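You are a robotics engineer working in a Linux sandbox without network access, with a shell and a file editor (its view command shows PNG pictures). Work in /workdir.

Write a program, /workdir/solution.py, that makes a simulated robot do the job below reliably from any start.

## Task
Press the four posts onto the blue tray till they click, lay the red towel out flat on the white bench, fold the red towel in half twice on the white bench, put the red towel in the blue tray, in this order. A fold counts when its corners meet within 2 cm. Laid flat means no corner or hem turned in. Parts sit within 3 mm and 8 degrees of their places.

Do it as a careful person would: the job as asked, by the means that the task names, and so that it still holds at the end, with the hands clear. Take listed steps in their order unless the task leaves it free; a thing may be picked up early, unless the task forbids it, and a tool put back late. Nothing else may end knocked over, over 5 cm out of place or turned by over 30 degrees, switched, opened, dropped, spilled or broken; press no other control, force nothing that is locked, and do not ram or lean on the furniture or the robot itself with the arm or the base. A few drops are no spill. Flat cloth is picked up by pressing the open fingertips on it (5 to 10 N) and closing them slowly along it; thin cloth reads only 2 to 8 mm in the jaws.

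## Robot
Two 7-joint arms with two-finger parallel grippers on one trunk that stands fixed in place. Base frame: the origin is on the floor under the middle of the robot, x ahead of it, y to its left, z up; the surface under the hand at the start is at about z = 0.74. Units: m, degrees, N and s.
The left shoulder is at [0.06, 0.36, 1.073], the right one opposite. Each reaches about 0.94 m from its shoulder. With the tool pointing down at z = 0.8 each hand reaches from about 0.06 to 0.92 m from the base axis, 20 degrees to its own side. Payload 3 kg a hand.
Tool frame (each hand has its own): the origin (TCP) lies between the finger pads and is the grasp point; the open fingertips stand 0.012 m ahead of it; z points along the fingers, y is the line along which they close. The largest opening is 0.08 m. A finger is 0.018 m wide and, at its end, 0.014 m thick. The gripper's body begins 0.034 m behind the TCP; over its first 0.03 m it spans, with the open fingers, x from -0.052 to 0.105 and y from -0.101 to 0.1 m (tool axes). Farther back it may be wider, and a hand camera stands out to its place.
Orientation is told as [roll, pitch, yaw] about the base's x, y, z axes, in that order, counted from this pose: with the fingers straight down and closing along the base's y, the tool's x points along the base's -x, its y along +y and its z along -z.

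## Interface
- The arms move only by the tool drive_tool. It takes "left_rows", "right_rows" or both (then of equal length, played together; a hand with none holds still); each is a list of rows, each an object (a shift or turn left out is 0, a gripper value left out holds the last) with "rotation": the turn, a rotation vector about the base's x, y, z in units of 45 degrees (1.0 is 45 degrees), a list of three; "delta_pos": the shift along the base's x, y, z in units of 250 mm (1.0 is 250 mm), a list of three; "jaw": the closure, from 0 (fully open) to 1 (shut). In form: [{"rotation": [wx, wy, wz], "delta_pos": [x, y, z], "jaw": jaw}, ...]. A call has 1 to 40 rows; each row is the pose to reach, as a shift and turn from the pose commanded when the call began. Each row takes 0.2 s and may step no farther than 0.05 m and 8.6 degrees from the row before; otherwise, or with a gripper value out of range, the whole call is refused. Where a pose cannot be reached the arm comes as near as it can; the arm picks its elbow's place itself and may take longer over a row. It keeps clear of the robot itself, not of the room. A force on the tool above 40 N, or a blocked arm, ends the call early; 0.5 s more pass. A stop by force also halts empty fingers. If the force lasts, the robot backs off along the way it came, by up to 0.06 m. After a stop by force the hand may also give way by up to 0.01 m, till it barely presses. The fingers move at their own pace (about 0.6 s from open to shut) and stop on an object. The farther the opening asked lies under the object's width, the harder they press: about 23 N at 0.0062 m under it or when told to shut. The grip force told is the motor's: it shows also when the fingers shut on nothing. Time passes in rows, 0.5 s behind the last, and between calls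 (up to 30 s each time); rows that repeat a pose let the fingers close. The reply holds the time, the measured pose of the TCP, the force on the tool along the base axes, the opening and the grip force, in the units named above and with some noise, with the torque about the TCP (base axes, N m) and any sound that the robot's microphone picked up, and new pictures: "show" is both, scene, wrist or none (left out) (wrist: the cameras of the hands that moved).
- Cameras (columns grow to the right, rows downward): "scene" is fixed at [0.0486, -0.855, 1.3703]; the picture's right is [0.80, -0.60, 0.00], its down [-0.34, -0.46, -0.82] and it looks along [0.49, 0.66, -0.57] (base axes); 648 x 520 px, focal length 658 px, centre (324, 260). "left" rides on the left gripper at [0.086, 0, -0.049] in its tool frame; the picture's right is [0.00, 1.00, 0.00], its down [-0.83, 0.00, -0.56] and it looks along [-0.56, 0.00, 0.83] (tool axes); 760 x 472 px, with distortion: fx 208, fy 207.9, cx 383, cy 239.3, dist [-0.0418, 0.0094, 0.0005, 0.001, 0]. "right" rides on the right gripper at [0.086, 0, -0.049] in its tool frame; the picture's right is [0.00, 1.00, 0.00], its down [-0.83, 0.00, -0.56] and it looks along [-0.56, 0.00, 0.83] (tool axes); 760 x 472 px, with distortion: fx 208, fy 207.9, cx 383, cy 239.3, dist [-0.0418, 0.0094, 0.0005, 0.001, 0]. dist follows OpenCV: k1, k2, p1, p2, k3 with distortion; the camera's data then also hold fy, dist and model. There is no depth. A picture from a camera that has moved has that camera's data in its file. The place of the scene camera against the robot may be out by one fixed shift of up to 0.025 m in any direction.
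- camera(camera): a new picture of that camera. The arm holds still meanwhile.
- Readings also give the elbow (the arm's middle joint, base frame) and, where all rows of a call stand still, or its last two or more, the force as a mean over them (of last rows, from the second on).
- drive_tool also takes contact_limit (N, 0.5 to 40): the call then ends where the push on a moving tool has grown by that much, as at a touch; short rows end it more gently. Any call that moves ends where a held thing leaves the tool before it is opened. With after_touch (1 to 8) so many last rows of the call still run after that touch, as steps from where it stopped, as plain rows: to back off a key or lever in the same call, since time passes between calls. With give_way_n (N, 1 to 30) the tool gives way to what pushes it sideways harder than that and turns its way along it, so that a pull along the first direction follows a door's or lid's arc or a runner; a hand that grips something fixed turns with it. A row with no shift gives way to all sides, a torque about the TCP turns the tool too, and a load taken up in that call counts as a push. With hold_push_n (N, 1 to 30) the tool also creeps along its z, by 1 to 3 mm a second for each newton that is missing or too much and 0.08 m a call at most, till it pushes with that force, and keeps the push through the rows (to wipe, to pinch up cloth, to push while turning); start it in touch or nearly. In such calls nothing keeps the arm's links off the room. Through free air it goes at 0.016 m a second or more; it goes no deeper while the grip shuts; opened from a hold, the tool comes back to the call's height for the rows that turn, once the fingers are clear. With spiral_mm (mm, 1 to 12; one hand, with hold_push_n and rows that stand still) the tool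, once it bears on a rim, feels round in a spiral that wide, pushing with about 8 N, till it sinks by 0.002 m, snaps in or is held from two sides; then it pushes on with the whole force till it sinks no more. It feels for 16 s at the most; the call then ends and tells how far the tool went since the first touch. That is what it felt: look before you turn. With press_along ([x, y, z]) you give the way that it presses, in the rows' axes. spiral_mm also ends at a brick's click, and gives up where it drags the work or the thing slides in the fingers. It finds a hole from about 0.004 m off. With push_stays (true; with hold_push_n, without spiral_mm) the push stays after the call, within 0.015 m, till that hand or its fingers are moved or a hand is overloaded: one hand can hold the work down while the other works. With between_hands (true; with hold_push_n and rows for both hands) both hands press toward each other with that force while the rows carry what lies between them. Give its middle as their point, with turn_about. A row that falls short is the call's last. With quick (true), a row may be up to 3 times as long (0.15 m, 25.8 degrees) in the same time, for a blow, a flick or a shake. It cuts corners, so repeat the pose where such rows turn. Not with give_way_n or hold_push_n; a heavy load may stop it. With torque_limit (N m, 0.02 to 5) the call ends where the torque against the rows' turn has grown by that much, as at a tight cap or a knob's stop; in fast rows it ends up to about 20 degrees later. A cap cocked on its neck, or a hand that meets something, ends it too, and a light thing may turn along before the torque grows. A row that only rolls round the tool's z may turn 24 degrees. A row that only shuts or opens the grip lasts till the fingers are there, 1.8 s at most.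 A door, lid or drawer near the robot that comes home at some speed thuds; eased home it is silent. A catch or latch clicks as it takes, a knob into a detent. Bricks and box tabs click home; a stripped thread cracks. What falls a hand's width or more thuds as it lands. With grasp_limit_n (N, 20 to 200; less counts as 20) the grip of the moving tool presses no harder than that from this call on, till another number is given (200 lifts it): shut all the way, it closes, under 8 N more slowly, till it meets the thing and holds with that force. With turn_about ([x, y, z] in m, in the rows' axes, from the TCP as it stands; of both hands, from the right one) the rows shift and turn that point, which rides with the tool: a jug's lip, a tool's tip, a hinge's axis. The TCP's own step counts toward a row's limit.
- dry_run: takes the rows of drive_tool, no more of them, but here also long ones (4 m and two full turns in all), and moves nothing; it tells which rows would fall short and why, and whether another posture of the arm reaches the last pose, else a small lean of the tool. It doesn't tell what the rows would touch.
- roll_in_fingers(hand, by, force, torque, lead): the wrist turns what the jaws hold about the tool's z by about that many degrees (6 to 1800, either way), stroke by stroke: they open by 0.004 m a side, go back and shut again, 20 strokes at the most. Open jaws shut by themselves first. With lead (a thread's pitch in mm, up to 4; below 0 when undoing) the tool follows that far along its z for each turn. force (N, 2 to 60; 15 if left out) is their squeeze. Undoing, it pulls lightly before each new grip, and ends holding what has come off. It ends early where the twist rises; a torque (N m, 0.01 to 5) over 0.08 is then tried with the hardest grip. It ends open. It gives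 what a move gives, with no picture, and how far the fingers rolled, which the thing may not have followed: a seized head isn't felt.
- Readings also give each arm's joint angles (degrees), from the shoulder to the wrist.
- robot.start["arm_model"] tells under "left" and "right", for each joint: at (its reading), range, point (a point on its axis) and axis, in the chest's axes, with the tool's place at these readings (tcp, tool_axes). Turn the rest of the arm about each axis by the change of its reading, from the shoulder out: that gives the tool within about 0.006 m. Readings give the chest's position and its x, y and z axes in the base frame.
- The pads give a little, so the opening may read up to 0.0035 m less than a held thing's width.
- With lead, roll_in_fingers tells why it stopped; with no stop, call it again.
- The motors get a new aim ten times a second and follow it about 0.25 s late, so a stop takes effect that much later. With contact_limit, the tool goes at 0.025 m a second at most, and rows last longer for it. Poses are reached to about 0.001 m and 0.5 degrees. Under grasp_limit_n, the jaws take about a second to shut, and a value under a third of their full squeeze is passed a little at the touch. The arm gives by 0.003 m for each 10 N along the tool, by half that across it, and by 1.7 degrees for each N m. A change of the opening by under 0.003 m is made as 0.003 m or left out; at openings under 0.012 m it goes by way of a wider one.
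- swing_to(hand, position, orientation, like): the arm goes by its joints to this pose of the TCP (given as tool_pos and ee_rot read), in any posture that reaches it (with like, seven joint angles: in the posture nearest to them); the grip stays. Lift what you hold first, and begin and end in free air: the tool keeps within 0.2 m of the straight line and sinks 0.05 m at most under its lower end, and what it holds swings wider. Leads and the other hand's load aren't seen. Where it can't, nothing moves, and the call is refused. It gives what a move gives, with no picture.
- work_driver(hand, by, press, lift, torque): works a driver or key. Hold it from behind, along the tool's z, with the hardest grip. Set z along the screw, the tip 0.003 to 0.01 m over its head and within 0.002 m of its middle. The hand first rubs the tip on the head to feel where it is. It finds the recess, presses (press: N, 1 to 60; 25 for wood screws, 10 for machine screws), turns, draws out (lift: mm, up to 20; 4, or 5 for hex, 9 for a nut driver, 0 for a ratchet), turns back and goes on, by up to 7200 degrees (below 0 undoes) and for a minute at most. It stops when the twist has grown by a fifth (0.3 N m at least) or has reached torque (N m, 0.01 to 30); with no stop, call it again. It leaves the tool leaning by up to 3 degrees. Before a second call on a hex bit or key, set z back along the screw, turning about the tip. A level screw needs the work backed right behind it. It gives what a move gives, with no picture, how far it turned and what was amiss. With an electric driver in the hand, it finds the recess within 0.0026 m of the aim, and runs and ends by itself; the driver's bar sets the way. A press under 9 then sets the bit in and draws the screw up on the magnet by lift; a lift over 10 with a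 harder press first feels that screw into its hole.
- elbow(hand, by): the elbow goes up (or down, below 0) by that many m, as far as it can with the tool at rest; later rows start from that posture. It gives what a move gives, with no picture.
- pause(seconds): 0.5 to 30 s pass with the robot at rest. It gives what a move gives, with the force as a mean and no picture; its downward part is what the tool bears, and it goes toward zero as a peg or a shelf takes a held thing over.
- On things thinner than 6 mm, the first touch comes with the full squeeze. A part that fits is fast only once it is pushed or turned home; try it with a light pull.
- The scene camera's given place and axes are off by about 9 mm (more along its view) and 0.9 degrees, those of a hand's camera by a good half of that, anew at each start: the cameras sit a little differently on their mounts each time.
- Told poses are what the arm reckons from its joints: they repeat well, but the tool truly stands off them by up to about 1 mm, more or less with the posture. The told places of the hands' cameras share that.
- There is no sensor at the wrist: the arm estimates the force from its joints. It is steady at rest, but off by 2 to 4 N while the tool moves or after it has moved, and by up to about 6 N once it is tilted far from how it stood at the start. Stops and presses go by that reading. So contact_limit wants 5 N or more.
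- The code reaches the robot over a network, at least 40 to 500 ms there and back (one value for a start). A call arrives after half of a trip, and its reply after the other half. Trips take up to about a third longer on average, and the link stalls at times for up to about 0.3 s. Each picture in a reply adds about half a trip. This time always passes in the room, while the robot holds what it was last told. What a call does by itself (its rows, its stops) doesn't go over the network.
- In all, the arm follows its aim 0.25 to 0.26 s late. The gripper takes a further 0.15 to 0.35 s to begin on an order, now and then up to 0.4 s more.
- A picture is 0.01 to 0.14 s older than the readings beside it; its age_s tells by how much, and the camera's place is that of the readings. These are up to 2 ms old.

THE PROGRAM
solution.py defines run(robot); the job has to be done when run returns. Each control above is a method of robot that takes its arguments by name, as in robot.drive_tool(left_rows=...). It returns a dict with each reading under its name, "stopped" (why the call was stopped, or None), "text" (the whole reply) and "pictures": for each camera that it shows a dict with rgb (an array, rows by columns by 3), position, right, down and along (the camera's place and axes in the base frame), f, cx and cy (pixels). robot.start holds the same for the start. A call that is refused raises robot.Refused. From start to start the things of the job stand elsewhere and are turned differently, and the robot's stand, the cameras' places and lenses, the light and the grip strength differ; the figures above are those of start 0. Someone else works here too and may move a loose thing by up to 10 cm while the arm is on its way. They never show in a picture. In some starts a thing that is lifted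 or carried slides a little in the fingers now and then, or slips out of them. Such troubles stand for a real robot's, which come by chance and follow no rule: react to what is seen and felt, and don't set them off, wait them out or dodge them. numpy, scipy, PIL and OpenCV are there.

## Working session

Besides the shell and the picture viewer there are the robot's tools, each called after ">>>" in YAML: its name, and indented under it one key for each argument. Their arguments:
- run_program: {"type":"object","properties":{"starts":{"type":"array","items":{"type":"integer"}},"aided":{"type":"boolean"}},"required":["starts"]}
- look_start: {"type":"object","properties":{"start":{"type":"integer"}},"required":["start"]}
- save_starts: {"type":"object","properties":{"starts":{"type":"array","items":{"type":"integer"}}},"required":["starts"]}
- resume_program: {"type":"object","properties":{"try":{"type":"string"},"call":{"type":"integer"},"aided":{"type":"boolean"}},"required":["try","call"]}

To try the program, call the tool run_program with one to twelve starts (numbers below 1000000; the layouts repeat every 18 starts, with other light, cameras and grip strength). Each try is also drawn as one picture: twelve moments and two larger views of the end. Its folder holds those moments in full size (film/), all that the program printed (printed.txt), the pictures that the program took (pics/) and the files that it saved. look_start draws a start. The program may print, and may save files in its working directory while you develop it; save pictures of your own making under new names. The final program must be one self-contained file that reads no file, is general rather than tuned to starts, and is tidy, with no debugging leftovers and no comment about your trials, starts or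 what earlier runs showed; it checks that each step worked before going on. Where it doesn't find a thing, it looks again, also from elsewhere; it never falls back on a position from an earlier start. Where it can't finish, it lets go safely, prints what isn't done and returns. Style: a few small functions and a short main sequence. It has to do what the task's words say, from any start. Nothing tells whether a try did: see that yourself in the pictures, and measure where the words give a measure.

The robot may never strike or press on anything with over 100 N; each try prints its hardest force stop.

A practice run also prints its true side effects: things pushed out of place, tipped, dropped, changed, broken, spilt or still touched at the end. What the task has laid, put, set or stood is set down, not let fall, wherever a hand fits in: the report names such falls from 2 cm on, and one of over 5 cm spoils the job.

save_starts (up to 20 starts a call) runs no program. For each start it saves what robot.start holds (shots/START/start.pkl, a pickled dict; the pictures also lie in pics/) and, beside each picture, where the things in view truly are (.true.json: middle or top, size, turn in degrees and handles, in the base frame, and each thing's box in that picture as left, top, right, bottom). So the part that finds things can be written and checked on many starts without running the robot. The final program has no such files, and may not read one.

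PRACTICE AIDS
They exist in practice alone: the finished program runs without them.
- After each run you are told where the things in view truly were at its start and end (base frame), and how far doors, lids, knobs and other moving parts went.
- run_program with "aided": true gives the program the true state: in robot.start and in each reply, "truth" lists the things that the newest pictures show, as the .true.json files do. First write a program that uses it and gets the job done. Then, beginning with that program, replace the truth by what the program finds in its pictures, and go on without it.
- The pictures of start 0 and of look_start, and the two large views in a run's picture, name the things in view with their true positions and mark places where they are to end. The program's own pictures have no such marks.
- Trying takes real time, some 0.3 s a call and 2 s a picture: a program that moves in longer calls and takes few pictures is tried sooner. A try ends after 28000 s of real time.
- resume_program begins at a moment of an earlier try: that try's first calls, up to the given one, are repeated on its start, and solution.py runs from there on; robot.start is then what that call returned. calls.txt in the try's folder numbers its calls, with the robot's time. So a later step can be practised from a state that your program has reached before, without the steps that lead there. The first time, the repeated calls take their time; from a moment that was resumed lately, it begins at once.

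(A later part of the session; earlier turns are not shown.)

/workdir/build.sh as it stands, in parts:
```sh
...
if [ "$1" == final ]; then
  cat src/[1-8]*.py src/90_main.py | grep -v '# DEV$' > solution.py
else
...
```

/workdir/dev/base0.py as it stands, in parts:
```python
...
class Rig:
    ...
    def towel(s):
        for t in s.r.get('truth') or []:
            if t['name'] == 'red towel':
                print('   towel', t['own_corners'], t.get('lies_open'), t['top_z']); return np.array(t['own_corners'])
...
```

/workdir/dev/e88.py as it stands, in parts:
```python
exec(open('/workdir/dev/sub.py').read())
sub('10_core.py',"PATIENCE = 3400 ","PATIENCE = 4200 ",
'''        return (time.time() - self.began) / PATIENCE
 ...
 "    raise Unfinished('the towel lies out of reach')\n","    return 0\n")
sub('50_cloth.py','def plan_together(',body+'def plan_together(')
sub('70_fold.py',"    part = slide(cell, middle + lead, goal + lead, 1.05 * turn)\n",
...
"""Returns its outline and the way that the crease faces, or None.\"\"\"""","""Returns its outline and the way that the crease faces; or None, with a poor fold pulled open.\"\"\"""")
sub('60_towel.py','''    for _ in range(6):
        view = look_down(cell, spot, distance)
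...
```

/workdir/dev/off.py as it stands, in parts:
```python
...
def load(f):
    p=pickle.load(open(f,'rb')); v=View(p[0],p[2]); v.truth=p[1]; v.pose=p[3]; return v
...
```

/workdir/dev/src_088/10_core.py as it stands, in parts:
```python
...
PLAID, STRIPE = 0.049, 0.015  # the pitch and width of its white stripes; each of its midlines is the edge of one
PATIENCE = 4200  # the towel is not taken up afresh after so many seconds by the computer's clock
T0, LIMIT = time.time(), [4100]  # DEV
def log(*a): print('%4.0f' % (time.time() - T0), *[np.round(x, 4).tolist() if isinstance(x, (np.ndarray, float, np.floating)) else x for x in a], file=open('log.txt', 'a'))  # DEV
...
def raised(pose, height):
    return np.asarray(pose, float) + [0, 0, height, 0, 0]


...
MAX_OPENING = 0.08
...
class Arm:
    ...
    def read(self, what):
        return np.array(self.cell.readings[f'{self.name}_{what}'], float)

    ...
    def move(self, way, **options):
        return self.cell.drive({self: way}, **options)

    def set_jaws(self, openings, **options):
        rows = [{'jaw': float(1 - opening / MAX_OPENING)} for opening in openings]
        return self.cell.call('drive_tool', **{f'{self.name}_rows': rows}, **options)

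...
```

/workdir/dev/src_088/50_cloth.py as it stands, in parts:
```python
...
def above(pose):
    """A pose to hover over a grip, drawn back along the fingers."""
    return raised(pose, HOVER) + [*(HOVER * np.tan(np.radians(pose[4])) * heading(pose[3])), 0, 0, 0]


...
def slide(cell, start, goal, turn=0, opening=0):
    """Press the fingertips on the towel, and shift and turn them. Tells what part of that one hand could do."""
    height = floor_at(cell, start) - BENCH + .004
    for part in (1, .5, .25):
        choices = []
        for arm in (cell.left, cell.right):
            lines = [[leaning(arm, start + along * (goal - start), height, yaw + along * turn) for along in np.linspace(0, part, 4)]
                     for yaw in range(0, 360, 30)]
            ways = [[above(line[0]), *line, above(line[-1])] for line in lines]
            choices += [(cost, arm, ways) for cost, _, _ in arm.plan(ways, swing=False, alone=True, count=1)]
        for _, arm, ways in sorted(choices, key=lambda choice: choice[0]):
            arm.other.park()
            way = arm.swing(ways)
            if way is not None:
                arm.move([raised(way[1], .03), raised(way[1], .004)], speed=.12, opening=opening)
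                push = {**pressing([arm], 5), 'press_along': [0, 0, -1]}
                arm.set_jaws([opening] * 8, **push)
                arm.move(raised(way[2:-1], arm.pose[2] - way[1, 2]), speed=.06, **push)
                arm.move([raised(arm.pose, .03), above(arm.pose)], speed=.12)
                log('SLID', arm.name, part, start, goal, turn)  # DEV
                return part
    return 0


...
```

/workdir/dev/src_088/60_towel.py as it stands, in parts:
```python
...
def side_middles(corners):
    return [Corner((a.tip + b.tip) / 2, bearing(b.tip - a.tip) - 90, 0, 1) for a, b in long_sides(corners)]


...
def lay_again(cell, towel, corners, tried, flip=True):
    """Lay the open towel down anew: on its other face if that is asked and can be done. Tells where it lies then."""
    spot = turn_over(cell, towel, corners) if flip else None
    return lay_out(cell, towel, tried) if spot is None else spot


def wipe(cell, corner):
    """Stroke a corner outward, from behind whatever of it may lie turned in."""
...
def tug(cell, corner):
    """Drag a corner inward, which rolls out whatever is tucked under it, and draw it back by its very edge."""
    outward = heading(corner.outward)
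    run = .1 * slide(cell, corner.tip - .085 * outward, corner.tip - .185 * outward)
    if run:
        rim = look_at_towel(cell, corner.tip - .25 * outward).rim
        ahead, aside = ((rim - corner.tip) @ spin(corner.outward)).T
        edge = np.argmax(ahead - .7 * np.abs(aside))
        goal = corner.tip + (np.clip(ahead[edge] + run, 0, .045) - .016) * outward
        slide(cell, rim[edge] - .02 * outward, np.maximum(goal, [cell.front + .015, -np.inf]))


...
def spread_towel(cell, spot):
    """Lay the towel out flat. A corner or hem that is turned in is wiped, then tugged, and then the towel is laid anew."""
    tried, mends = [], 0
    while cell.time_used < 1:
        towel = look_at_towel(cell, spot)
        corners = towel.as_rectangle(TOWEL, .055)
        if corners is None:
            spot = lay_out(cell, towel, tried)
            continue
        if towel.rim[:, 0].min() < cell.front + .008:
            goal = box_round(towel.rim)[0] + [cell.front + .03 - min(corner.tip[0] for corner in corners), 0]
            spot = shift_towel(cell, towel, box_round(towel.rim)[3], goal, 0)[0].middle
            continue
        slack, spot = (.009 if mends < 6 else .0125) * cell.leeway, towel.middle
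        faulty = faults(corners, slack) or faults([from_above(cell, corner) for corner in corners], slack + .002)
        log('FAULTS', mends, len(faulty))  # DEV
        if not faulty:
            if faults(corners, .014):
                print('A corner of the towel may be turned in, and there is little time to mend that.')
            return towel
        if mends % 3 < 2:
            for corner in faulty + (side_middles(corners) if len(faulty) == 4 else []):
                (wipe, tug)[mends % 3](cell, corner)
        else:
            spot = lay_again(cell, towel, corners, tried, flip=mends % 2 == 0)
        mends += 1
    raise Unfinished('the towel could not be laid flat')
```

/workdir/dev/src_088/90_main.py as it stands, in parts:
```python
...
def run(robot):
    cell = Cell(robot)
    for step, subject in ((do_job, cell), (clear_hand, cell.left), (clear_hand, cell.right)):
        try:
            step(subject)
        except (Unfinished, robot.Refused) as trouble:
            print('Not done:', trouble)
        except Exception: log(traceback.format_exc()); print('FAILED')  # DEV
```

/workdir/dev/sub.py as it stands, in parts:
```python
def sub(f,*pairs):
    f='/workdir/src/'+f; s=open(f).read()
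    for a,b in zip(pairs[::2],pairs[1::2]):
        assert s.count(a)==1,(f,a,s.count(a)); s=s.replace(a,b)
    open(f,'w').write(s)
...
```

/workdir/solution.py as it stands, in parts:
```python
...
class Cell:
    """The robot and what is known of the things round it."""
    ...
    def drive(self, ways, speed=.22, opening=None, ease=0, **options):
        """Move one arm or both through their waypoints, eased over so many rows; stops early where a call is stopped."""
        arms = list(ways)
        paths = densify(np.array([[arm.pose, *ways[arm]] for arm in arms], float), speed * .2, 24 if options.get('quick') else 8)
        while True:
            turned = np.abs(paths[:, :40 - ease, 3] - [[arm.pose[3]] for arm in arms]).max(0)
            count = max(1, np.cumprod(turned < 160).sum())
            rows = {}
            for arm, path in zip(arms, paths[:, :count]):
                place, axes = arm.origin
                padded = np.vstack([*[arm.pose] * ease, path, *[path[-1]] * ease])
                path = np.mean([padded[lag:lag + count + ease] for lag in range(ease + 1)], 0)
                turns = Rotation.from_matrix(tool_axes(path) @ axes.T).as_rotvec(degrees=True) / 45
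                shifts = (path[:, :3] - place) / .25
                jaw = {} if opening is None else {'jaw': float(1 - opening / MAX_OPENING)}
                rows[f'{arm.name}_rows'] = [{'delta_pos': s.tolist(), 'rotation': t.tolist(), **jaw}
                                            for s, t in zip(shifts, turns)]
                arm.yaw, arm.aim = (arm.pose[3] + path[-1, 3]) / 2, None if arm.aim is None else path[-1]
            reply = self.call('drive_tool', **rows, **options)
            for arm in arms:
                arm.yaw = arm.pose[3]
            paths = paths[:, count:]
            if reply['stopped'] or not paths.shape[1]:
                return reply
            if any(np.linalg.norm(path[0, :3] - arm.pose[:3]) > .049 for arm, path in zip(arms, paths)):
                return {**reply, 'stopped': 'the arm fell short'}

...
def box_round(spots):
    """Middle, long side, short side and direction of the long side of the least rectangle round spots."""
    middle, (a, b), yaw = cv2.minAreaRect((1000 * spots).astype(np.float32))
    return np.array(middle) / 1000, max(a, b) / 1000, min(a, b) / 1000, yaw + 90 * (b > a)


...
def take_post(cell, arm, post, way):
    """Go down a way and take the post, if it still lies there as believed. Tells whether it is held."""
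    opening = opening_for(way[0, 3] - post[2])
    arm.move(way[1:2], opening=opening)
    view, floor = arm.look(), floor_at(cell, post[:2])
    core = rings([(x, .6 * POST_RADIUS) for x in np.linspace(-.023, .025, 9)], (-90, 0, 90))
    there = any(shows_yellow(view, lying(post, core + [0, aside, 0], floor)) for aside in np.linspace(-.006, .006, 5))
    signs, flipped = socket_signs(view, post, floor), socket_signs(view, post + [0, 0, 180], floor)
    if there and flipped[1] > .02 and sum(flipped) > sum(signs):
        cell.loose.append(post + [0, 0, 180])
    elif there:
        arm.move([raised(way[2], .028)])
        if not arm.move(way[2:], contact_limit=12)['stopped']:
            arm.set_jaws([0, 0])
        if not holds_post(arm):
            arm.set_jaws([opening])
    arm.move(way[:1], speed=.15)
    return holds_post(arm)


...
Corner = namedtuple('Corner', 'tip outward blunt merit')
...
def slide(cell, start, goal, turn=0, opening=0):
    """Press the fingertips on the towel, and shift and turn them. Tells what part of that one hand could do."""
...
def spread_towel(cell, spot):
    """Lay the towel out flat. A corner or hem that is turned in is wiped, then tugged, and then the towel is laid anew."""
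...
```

View /workdir/runs/088_start112/film.png

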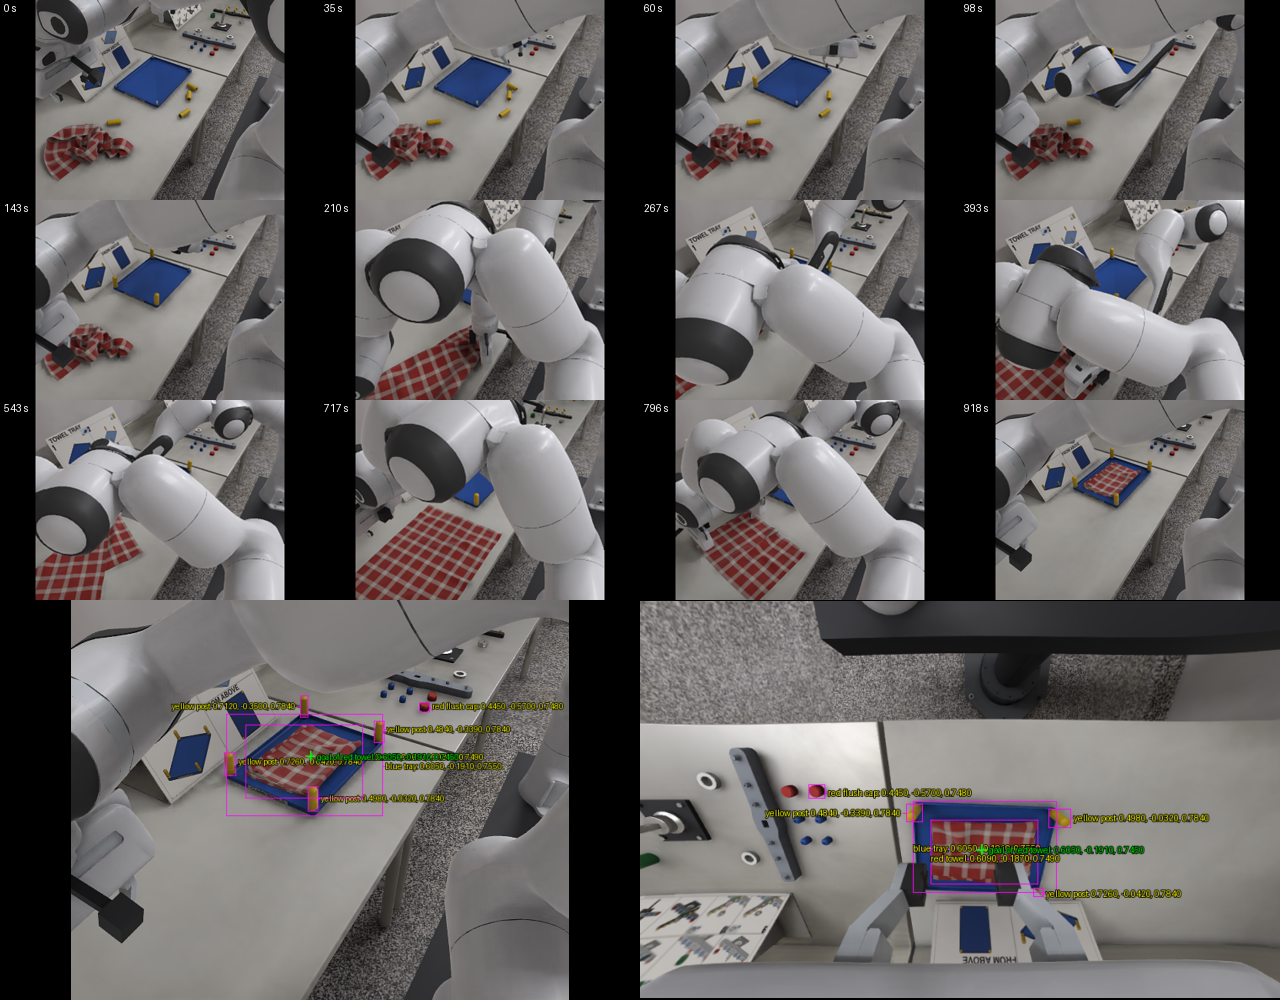

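View /workdir/runs/088_start116/film.png

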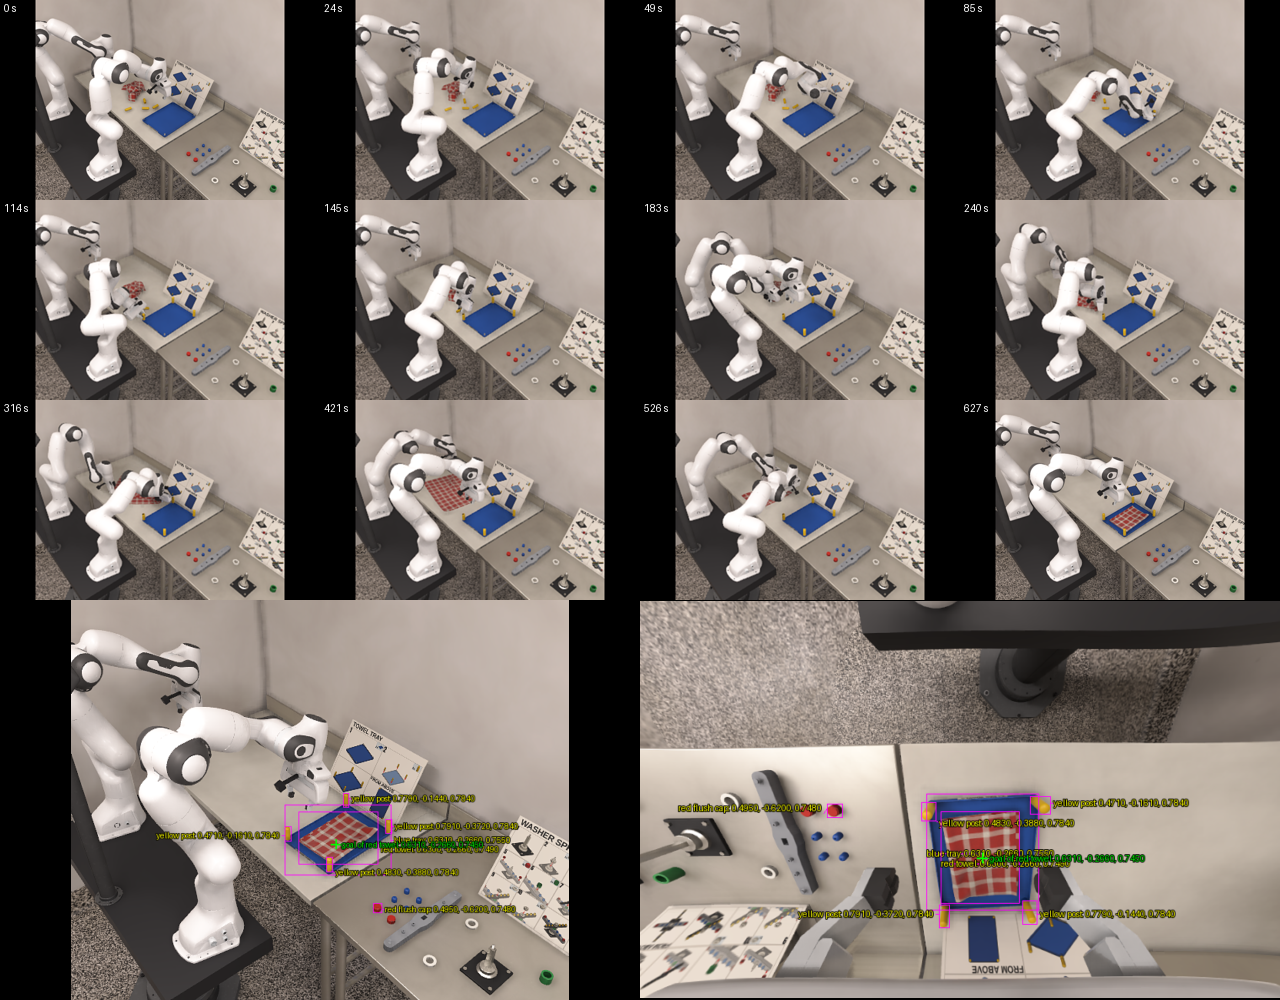

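```bash
cd /workdir && python3 - <<'E'
exec(open('/workdir/dev/sub.py').read())
sub('60_towel.py',
"""            goal = box_round(towel.rim)[0] + [cell.front + .03 - min(corner.tip[0] for corner in corners), 0]
""",
"""            nearest = min(towel.rim[:, 0].min(), *(corner.tip[0] for corner in corners))
            goal = box_round(towel.rim)[0] + [cell.front + .03 - nearest, 0]
""",
"""        if mends % 3 < 2:
            for corner in faulty + (side_middles(corners) if len(faulty) == 4 else []):
                (wipe, tug)[mends % 3](cell, corner)
        else:
            spot = lay_again(cell, towel, corners, tried, flip=mends % 2 == 0)
""",
"""        if mends % 3 == 2:
            spot = lay_again(cell, towel, corners, tried, flip=mends % 2 == 0)
        elif len(faulty) < 4:
            for corner in faulty:
                (wipe, tug)[mends % 3](cell, corner)
        elif mends % 3 == 0:
            for place in faulty + side_middles(corners):
                wipe(cell, place)
""",
"""Lay the towel out flat. A corner or hem that is turned in is wiped, then tugged, and then the towel is laid anew.""",
"""Lay the towel out flat. What is turned in is wiped, then tugged unless it is a whole hem, and then the towel is laid anew.""",
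"""Drag a corner inward, which rolls out whatever is tucked under it, and draw it back by its very edge.""",
"""Drag a corner inward, to roll out what is curled there, and draw it back by its very edge.""")
sub('50_cloth.py',
"""                arm.move([raised(way[1], .03), raised(way[1], .004)], speed=.12, opening=opening)
""",
"""                arm.set_jaws([opening])
                arm.move([raised(way[1], .03), raised(way[1], .004)], speed=.12)
""",
"""                arm.move([raised(arm.pose, .03), above(arm.pose)], speed=.12)
                log('SLID'""",
"""                arm.move([raised(arm.pose, .03), above(arm.pose)], speed=.12)
                arm.set_jaws([MAX_OPENING])
                log('SLID'""")
sub('90_main.py',"(clear_hand, cell.left), (clear_hand, cell.right)","(clear_hand, cell.right), (clear_hand, cell.left)")
sub('10_core.py',"PATIENCE = 4200","PATIENCE = 22000")
E
./build.sh final && python3 dev/lint.py | cut -c1-120; diff dev/solution_088.py solution.py; cat src/80_tray.py; sed -n 1,40p solution.py
```

```text
1871 solution.py
unused top []
Unfinished unused methods []
Arm unused methods []
Cell unused methods []
View unused methods []
Outline unused methods []
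Hold unused methods []
CreaseHold unused methods []
EndHold unused methods []
unused attrs set()
aim undefined set() unused {'skew'}
[(562, '    shade = np.log(view.sample(level_grid(xs, np.arange(y - .25, y + .25, .004)))[..., 1] + 5)'), (566, '    see
27c27
< PATIENCE = 4200  # the towel is not taken up afresh after so many seconds by the computer's clock
---
> PATIENCE = 22000  # the towel is not taken up afresh after so many seconds by the computer's clock
1065c1065,1066
<                 arm.move([raised(way[1], .03), raised(way[1], .004)], speed=.12, opening=opening)
---
>                 arm.set_jaws([opening])
>                 arm.move([raised(way[1], .03), raised(way[1], .004)], speed=.12)
1069a1071
>                 arm.set_jaws([MAX_OPENING])
1458c1460
<     """Drag a corner inward, which rolls out whatever is tucked under it, and draw it back by its very edge."""
---
>     """Drag a corner inward, to roll out what is curled there, and draw it back by its very edge."""
1484c1486
<     """Lay the towel out flat. A corner or hem that is turned in is wiped, then tugged, and then the towel is laid anew."""
---
>     """Lay the towel out flat. What is turned in is wiped, then tugged unless it is a whole hem, and then the towel is laid anew."""
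1493c1495,1496
<             goal = box_round(towel.rim)[0] + [cell.front + .03 - min(corner.tip[0] for corner in corners), 0]
---
>             nearest = min(towel.rim[:, 0].min(), *(corner.tip[0] for corner in corners))
>             goal = box_round(towel.rim)[0] + [cell.front + .03 - nearest, 0]
1502,1505c1505
<         if mends % 3 < 2:
<             for corner in faulty + (side_middles(corners) if len(faulty) == 4 else []):
<                 (wipe, tug)[mends % 3](cell, corner)
<         else:
---
>         if mends % 3 == 2:
1506a1507,1512
>         elif len(faulty) < 4:
>             for corner in faulty:
>                 (wipe, tug)[mends % 3](cell, corner)
>         elif mends % 3 == 0:
>             for place in faulty + side_middles(corners):
>                 wipe(cell, place)
1861c1867
<     for step, subject in ((do_job, cell), (clear_hand, cell.left), (clear_hand, cell.right)):
---
>     for step, subject in ((do_job, cell), (clear_hand, cell.right), (clear_hand, cell.left)):
# ---------------------------------------------------------------- into the tray

# The folded towel is drawn in between two posts by its heart, the corner where both creases meet. Its side is 1 if the
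# short edge then trails on the left and -1 if on the right. The heart's ways through a long and a short side of the tray
# are given as (inside the rim, toward that side, height).
WAYS_IN = [np.array([(-.03, 0, .012), (-.005, 0, .03), (.07, -.02, .03), (.11, -.02, .022), (.18, .02, .022), (.22, .02, .03),
                     (.278, 0, .03), (.278, 0, .02)]),
           np.array([(-.03, -.055, .012), (-.005, -.055, .04), (.09, -.065, .04), (.15, -.068, .025), (.24, -.072, .022),
                     (.305, -.078, .022), (.305, -.078, .018)])]
TO_HEART, HEART_ANGLE = np.linalg.norm(QUARTER) / 2, bearing(QUARTER[::-1])
HEART_PINCH = Pinch((-.02, 0), (-.02, 0), .065, [(turn, tilt, tilt / 30) for turn in (0, 180) for tilt in (0, 15)])


def way_in(cell, side):
    """The cost of the best way into the tray, and the heart's stations along it."""
    options = []
    for quarter, skew in itertools.product(range(4), range(-15, 26, 5)):
        inward, (inside, aside, heights) = cell.tray[2] + 90 * quarter, WAYS_IN[quarter % 2].T
        aside = side * (aside + (inside - .1) * np.tan(np.radians(skew)) * (inside < (.25, .1)[quarter % 2]))
        spots = cell.tray[:2] + np.c_[inside - TRAY_HALF[quarter % 2], aside] @ spin(inward).T
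        facing = inward + side * skew
        rim = spots[0] - TO_HEART * heading(facing) + (SQUARE * QUARTER[::-1]) @ spin(facing + side * HEART_ANGLE).T
        room = min(cell.before_leaflet(rim, BENCH).min() - .015, (rim[:, 0].min() - cell.front + .03) / 2, 0)
        if heading(inward)[1] < -.3:
            cost = quarter % 2 + (skew / (20, 10)[quarter % 2]) ** 2 + (room / .012) ** 2
            options.append((cost, np.c_[spots, heights, np.full(len(spots), facing)]))
    return min(options, key=lambda option: option[0])


def bring_to_tray(cell, towel, lie, side):
    """Slide the folded towel till its heart points into the tray. Returns its outline and lie, and the way in."""
    for _ in range(6):
        locate_tray(cell)
        stations = way_in(cell, side)[1]
        goal, wanted = stations[0, :2] - TO_HEART * heading(stations[0, 3]), stations[0, 3] + side * HEART_ANGLE
        log('STAGING', box_round(towel.rim)[0] - goal, wrap(wanted - lie))  # DEV
        if np.linalg.norm(box_round(towel.rim)[0] - goal) < .02 and abs(wrap(wanted - lie)) < 7:
            return towel, lie, stations
        towel, lie = shift_towel(cell, towel, lie, goal, wrap(wanted - lie))
    raise Unfinished('the folded towel could not be brought to the tray')


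def draw_in(cell, towel, lie, side, stations):
    """Take the heart and draw the towel over the tray's rim. Tells whether the heart was taken."""
    corners, outward = towel.as_rectangle(QUARTER, .04), lie - side * 45
    if corners is None:
        raise Unfinished('the towel has come unfolded')
    heart = max(corners, key=lambda corner: corner.tip @ heading(outward))._replace(outward=outward)
    facing = stations[0, 3] + wrap(lie - side * HEART_ANGLE - stations[0, 3])
    holds = [Hold(cell, {arm: (heart, HEART_PINCH)}, facing) for arm in (cell.right, cell.left)]
    stations = np.array([holds[0].start + [0, 0, .012, 0], *(stations[1:] + [*(spin(outward) @ HEART_PINCH.shut), 0, 0])])
    hold = next((hold for hold in holds if hold.plan(stations)), None)
    if hold is None:
        raise Unfinished('the folded towel could not be drawn into the tray')
    if not hold.take():
        return False
    scene(cell, 'taken'); hold.follow(stations[:3], .08); scene(cell, 'gate'); hold.follow(stations[3:5], .08); scene(cell, 'half in'); stations = stations[5:]  # DEV
    hold.follow(stations, .08)
    scene(cell, 'in')  # DEV
    hold.let_go(hold.grips, press=False)
    return True


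def put_in_tray(cell, towel, lie, side):
    """Bring the folded towel to the tray, draw it in and square it up there."""
    for _ in range(3):
        towel, lie, stations = bring_to_tray(cell, towel, lie, side)
        drawn = draw_in(cell, towel, lie, side, stations)
        towel = look_at_towel(cell, cell.tray[:2] if drawn else towel.middle, .3)
        lie = axis_near(towel, lie)
        if cell.beside_tray(towel.middle) < 0:
            break
    for _ in range(4):
        log('INSIDE', cell.beside_tray(towel.rim).max(), wrap(2 * (cell.tray[2] + 90 - lie)) / 2)  # DEV
        if cell.beside_tray(towel.rim).max() < -.006:
            return
        if cell.beside_tray(towel.middle) < 0:
            towel, lie = shift_towel(cell, towel, lie, cell.tray[:2], wrap(2 * (cell.tray[2] + 90 - lie)) / 2)
    raise Unfinished('the towel does not lie wholly in the tray')


"""Fit four posts to a tray, spread a towel, fold it twice and lay it in the tray.

A pose is (x, y, z, yaw, tilt): the TCP's place, the turn about the vertical and the lean about
the line along which the fingers close. Units are m, degrees, N and s.
"""
import copy
import itertools
import time
from collections import namedtuple

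import cv2
import numpy as np
from scipy.ndimage import minimum_filter1d
from scipy.optimize import least_squares
from scipy.spatial import cKDTree
from scipy.spatial.transform import Rotation

BENCH = 0.74
BENCH_DEPTH, BENCH_LEFT = 0.67, 1.01  # its depth, and how far it runs on to the left of the tray
TRAY_HALF = np.array([0.125, 0.165])
TRAY_FLOOR, TRAY_RIM, PIN_TOP = BENCH + 0.005, BENCH + 0.016, BENCH + 0.03
PINS = np.array([(1, 1), (1, -1), (-1, -1), (-1, 1)]) * [0.1147, 0.1547]
POST_LENGTH, POST_RADIUS = 0.055, 0.0102
LEAFLET_HALF, LEAFLET_HEIGHT, LEAFLET_SLOPE = 0.21, 0.27, 57
TOWEL = np.array([0.35, 0.5])
PLAID, STRIPE = 0.049, 0.015  # the pitch and width of its white stripes; each of its midlines is the edge of one
PATIENCE = 22000  # the towel is not taken up afresh after so many seconds by the computer's clock


class Unfinished(Exception):
    """A step of the job could not be done."""


# ---------------------------------------------------------------- geometry

def heading(yaw):
    return np.array([np.cos(np.radians(yaw)), np.sin(np.radians(yaw))])


def bearing(vector):
```

```bash
cd /workdir && cat > dev/dry89.py <<'E'
import sys, glob, pickle, types, time
sys.path.insert(0,'/workdir')
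import numpy as np, solution as S
from scipy.spatial.transform import Rotation as R
start=pickle.load(open(sorted(glob.glob('shots/*/start.pkl'))[0],'rb'))
class Fake:
    class Refused(Exception): pass
    def __init__(s): s.start=start; s.r=dict(start); s.log=[]
    def reply(s): return {**s.r,'stopped':None}
    def swing_to(s,hand,position,orientation,like=None):
        s.r[f'{hand}_tool_pos']=list(position); s.r[f'{hand}_ee_rot']=list(orientation)
        if like is not None: s.r[f'{hand}_joint angles']=list(like)
        s.log.append(('swing',hand)); return s.reply()
    def drive_tool(s,**a):
        for h in ('left','right'):
            rows=a.get(f'{h}_rows')
            if rows:
                assert 1<=len(rows)<=40 and all(0<=r.get('jaw',0)<=1 for r in rows)
                d=np.array([[0,0,0]]+[r.get('delta_pos',[0,0,0]) for r in rows])*.25
                assert np.linalg.norm(np.diff(d,axis=0),axis=1).max()<=.05
                s.r[f'{h}_tool_pos']=(np.array(s.r[f'{h}_tool_pos'])+d[-1]).tolist()
                s.log.append(('drive',h,len(rows),rows[-1].get('jaw'),np.round(s.r[f'{h}_tool_pos'],3).tolist()))
        return s.reply()
rob=Fake(); cell=S.Cell(rob)
cell.tray=np.array([.6,-.25,90.]); cell.front=.33; cell.end=.76
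cell.leaflet=None
try:
    for opening in (0,S.MAX_OPENING):
        rob.log=[]; print('part',S.slide(cell,np.array([.55,.25]),np.array([.6,.3]),0,opening)); print(*rob.log,sep='\n')
except Exception:
    import traceback; traceback.print_exc()
# the mending sequence, with the moves stubbed
tips=np.array([[.4,.0],[.75,.0],[.75,.5],[.4,.5]])
for n_faulty,edge in ((1,False),(4,False),(1,True)):
    acts=[]; corners=[S.Corner(t,0,.03 if k<n_faulty else 0,1) for k,t in enumerate(tips)]
    state={'looks':0}
    def look(cell,spot,distance=.4):
        state['looks']+=1
        done=state['looks']>6
        rim=np.vstack([tips,[[.335,.1]] if edge and state['looks']==1 else tips[:1]])
        return types.SimpleNamespace(rim=rim,middle=tips.mean(0),as_rectangle=lambda *a:[c._replace(blunt=0) for c in corners] if done else corners)
    S.look_at_towel=look; S.from_above=lambda cell,c:c
    S.wipe=lambda cell,c:acts.append('wipe'); S.tug=lambda cell,c:acts.append('tug')
    S.lay_again=lambda cell,t,c,tried,flip:(acts.append(f'lay{int(flip)}'),t.middle)[1]
    S.shift_towel=lambda cell,t,lie,goal,turn:(acts.append(('shift',(goal-S.box_round(t.rim)[0]).round(3).tolist())),(t,lie))[1]
    S.spread_towel(cell,tips.mean(0)); print(n_faulty,edge,acts)
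E
timeout 120 python3 dev/dry89.py; grep -nE "DEV|truth|open\(|log\(" solution.py | grep -v np.log; awk '{ if (length>145) print NR }' solution.py
python3 - <<'E'
import numpy as np, itertools
for s,c in {111:[[0.337,-0.215,0.75],[0.334,-0.228,0.749],[0.338,-0.244,0.757],[0.339,-0.22,0.749]],112:[[0.687,-0.074,0.755],[0.699,-0.061,0.746],[0.701,-0.065,0.753],[0.698,-0.072,0.766]],114:[[0.681,-0.181,0.746],[0.685,-0.177,0.746],[0.68,-0.174,0.763],[0.656,-0.182,0.748]],116:[[0.499,-0.191,0.753],[0.497,-0.192,0.755],[0.496,-0.2,0.756],[0.499,-0.194,0.75]]}.items():
    c=np.array(c); d=[a-b for a,b in itertools.combinations(c,2)]
    print(s, round(1000*max(np.linalg.norm(x[:2]) for x in d),1), round(1000*max(np.linalg.norm(x) for x in d),1))
E
```

```text
part 1
('swing', 'right')
('swing', 'left')
('drive', 'left', 1, 1.0, [0.55, 0.25, 0.87])
('drive', 'left', 6, None, [0.55, 0.25, 0.764])
('drive', 'left', 8, 1.0, [0.55, 0.25, 0.764])
('drive', 'left', 6, None, [0.6, 0.3, 0.764])
('drive', 'left', 6, None, [0.6, 0.3, 0.874])
('drive', 'left', 1, 0.0, [0.6, 0.3, 0.874])
part 1
('swing', 'left')
('drive', 'left', 1, 0.0, [0.55, 0.25, 0.87])
('drive', 'left', 6, None, [0.55, 0.25, 0.764])
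('drive', 'left', 8, 0.0, [0.55, 0.25, 0.764])
('drive', 'left', 6, None, [0.6, 0.3, 0.764])
('drive', 'left', 6, None, [0.6, 0.3, 0.874])
('drive', 'left', 1, 0.0, [0.6, 0.3, 0.874])
1 False ['wipe', 'tug', 'lay1', 'wipe', 'tug', 'lay0']
4 False ['wipe', 'wipe', 'wipe', 'wipe', 'wipe', 'wipe', 'lay1', 'wipe', 'wipe', 'wipe', 'wipe', 'wipe', 'wipe', 'lay0']
1 True [('shift', [0.025, 0.0]), 'wipe', 'tug', 'lay1', 'wipe', 'tug']
1538:def is_open(corner, creases):
1615:        if pose is not None and not skew and self.closed is not None and is_open(self.corners[arm], [self.closed]):
1630:                if is_open(self.corners[arm], [self.closed]):
1706:        if is_open(corner, [hold.crease, hold.closed]):
1743:            folded.corners = [corner for corner in folded.corners if is_open(corner, [hold.crease, hold.closed])]
111 29.0 29.8
112 17.7 22.8
114 29.4 29.5
116 9.5 9.9
```

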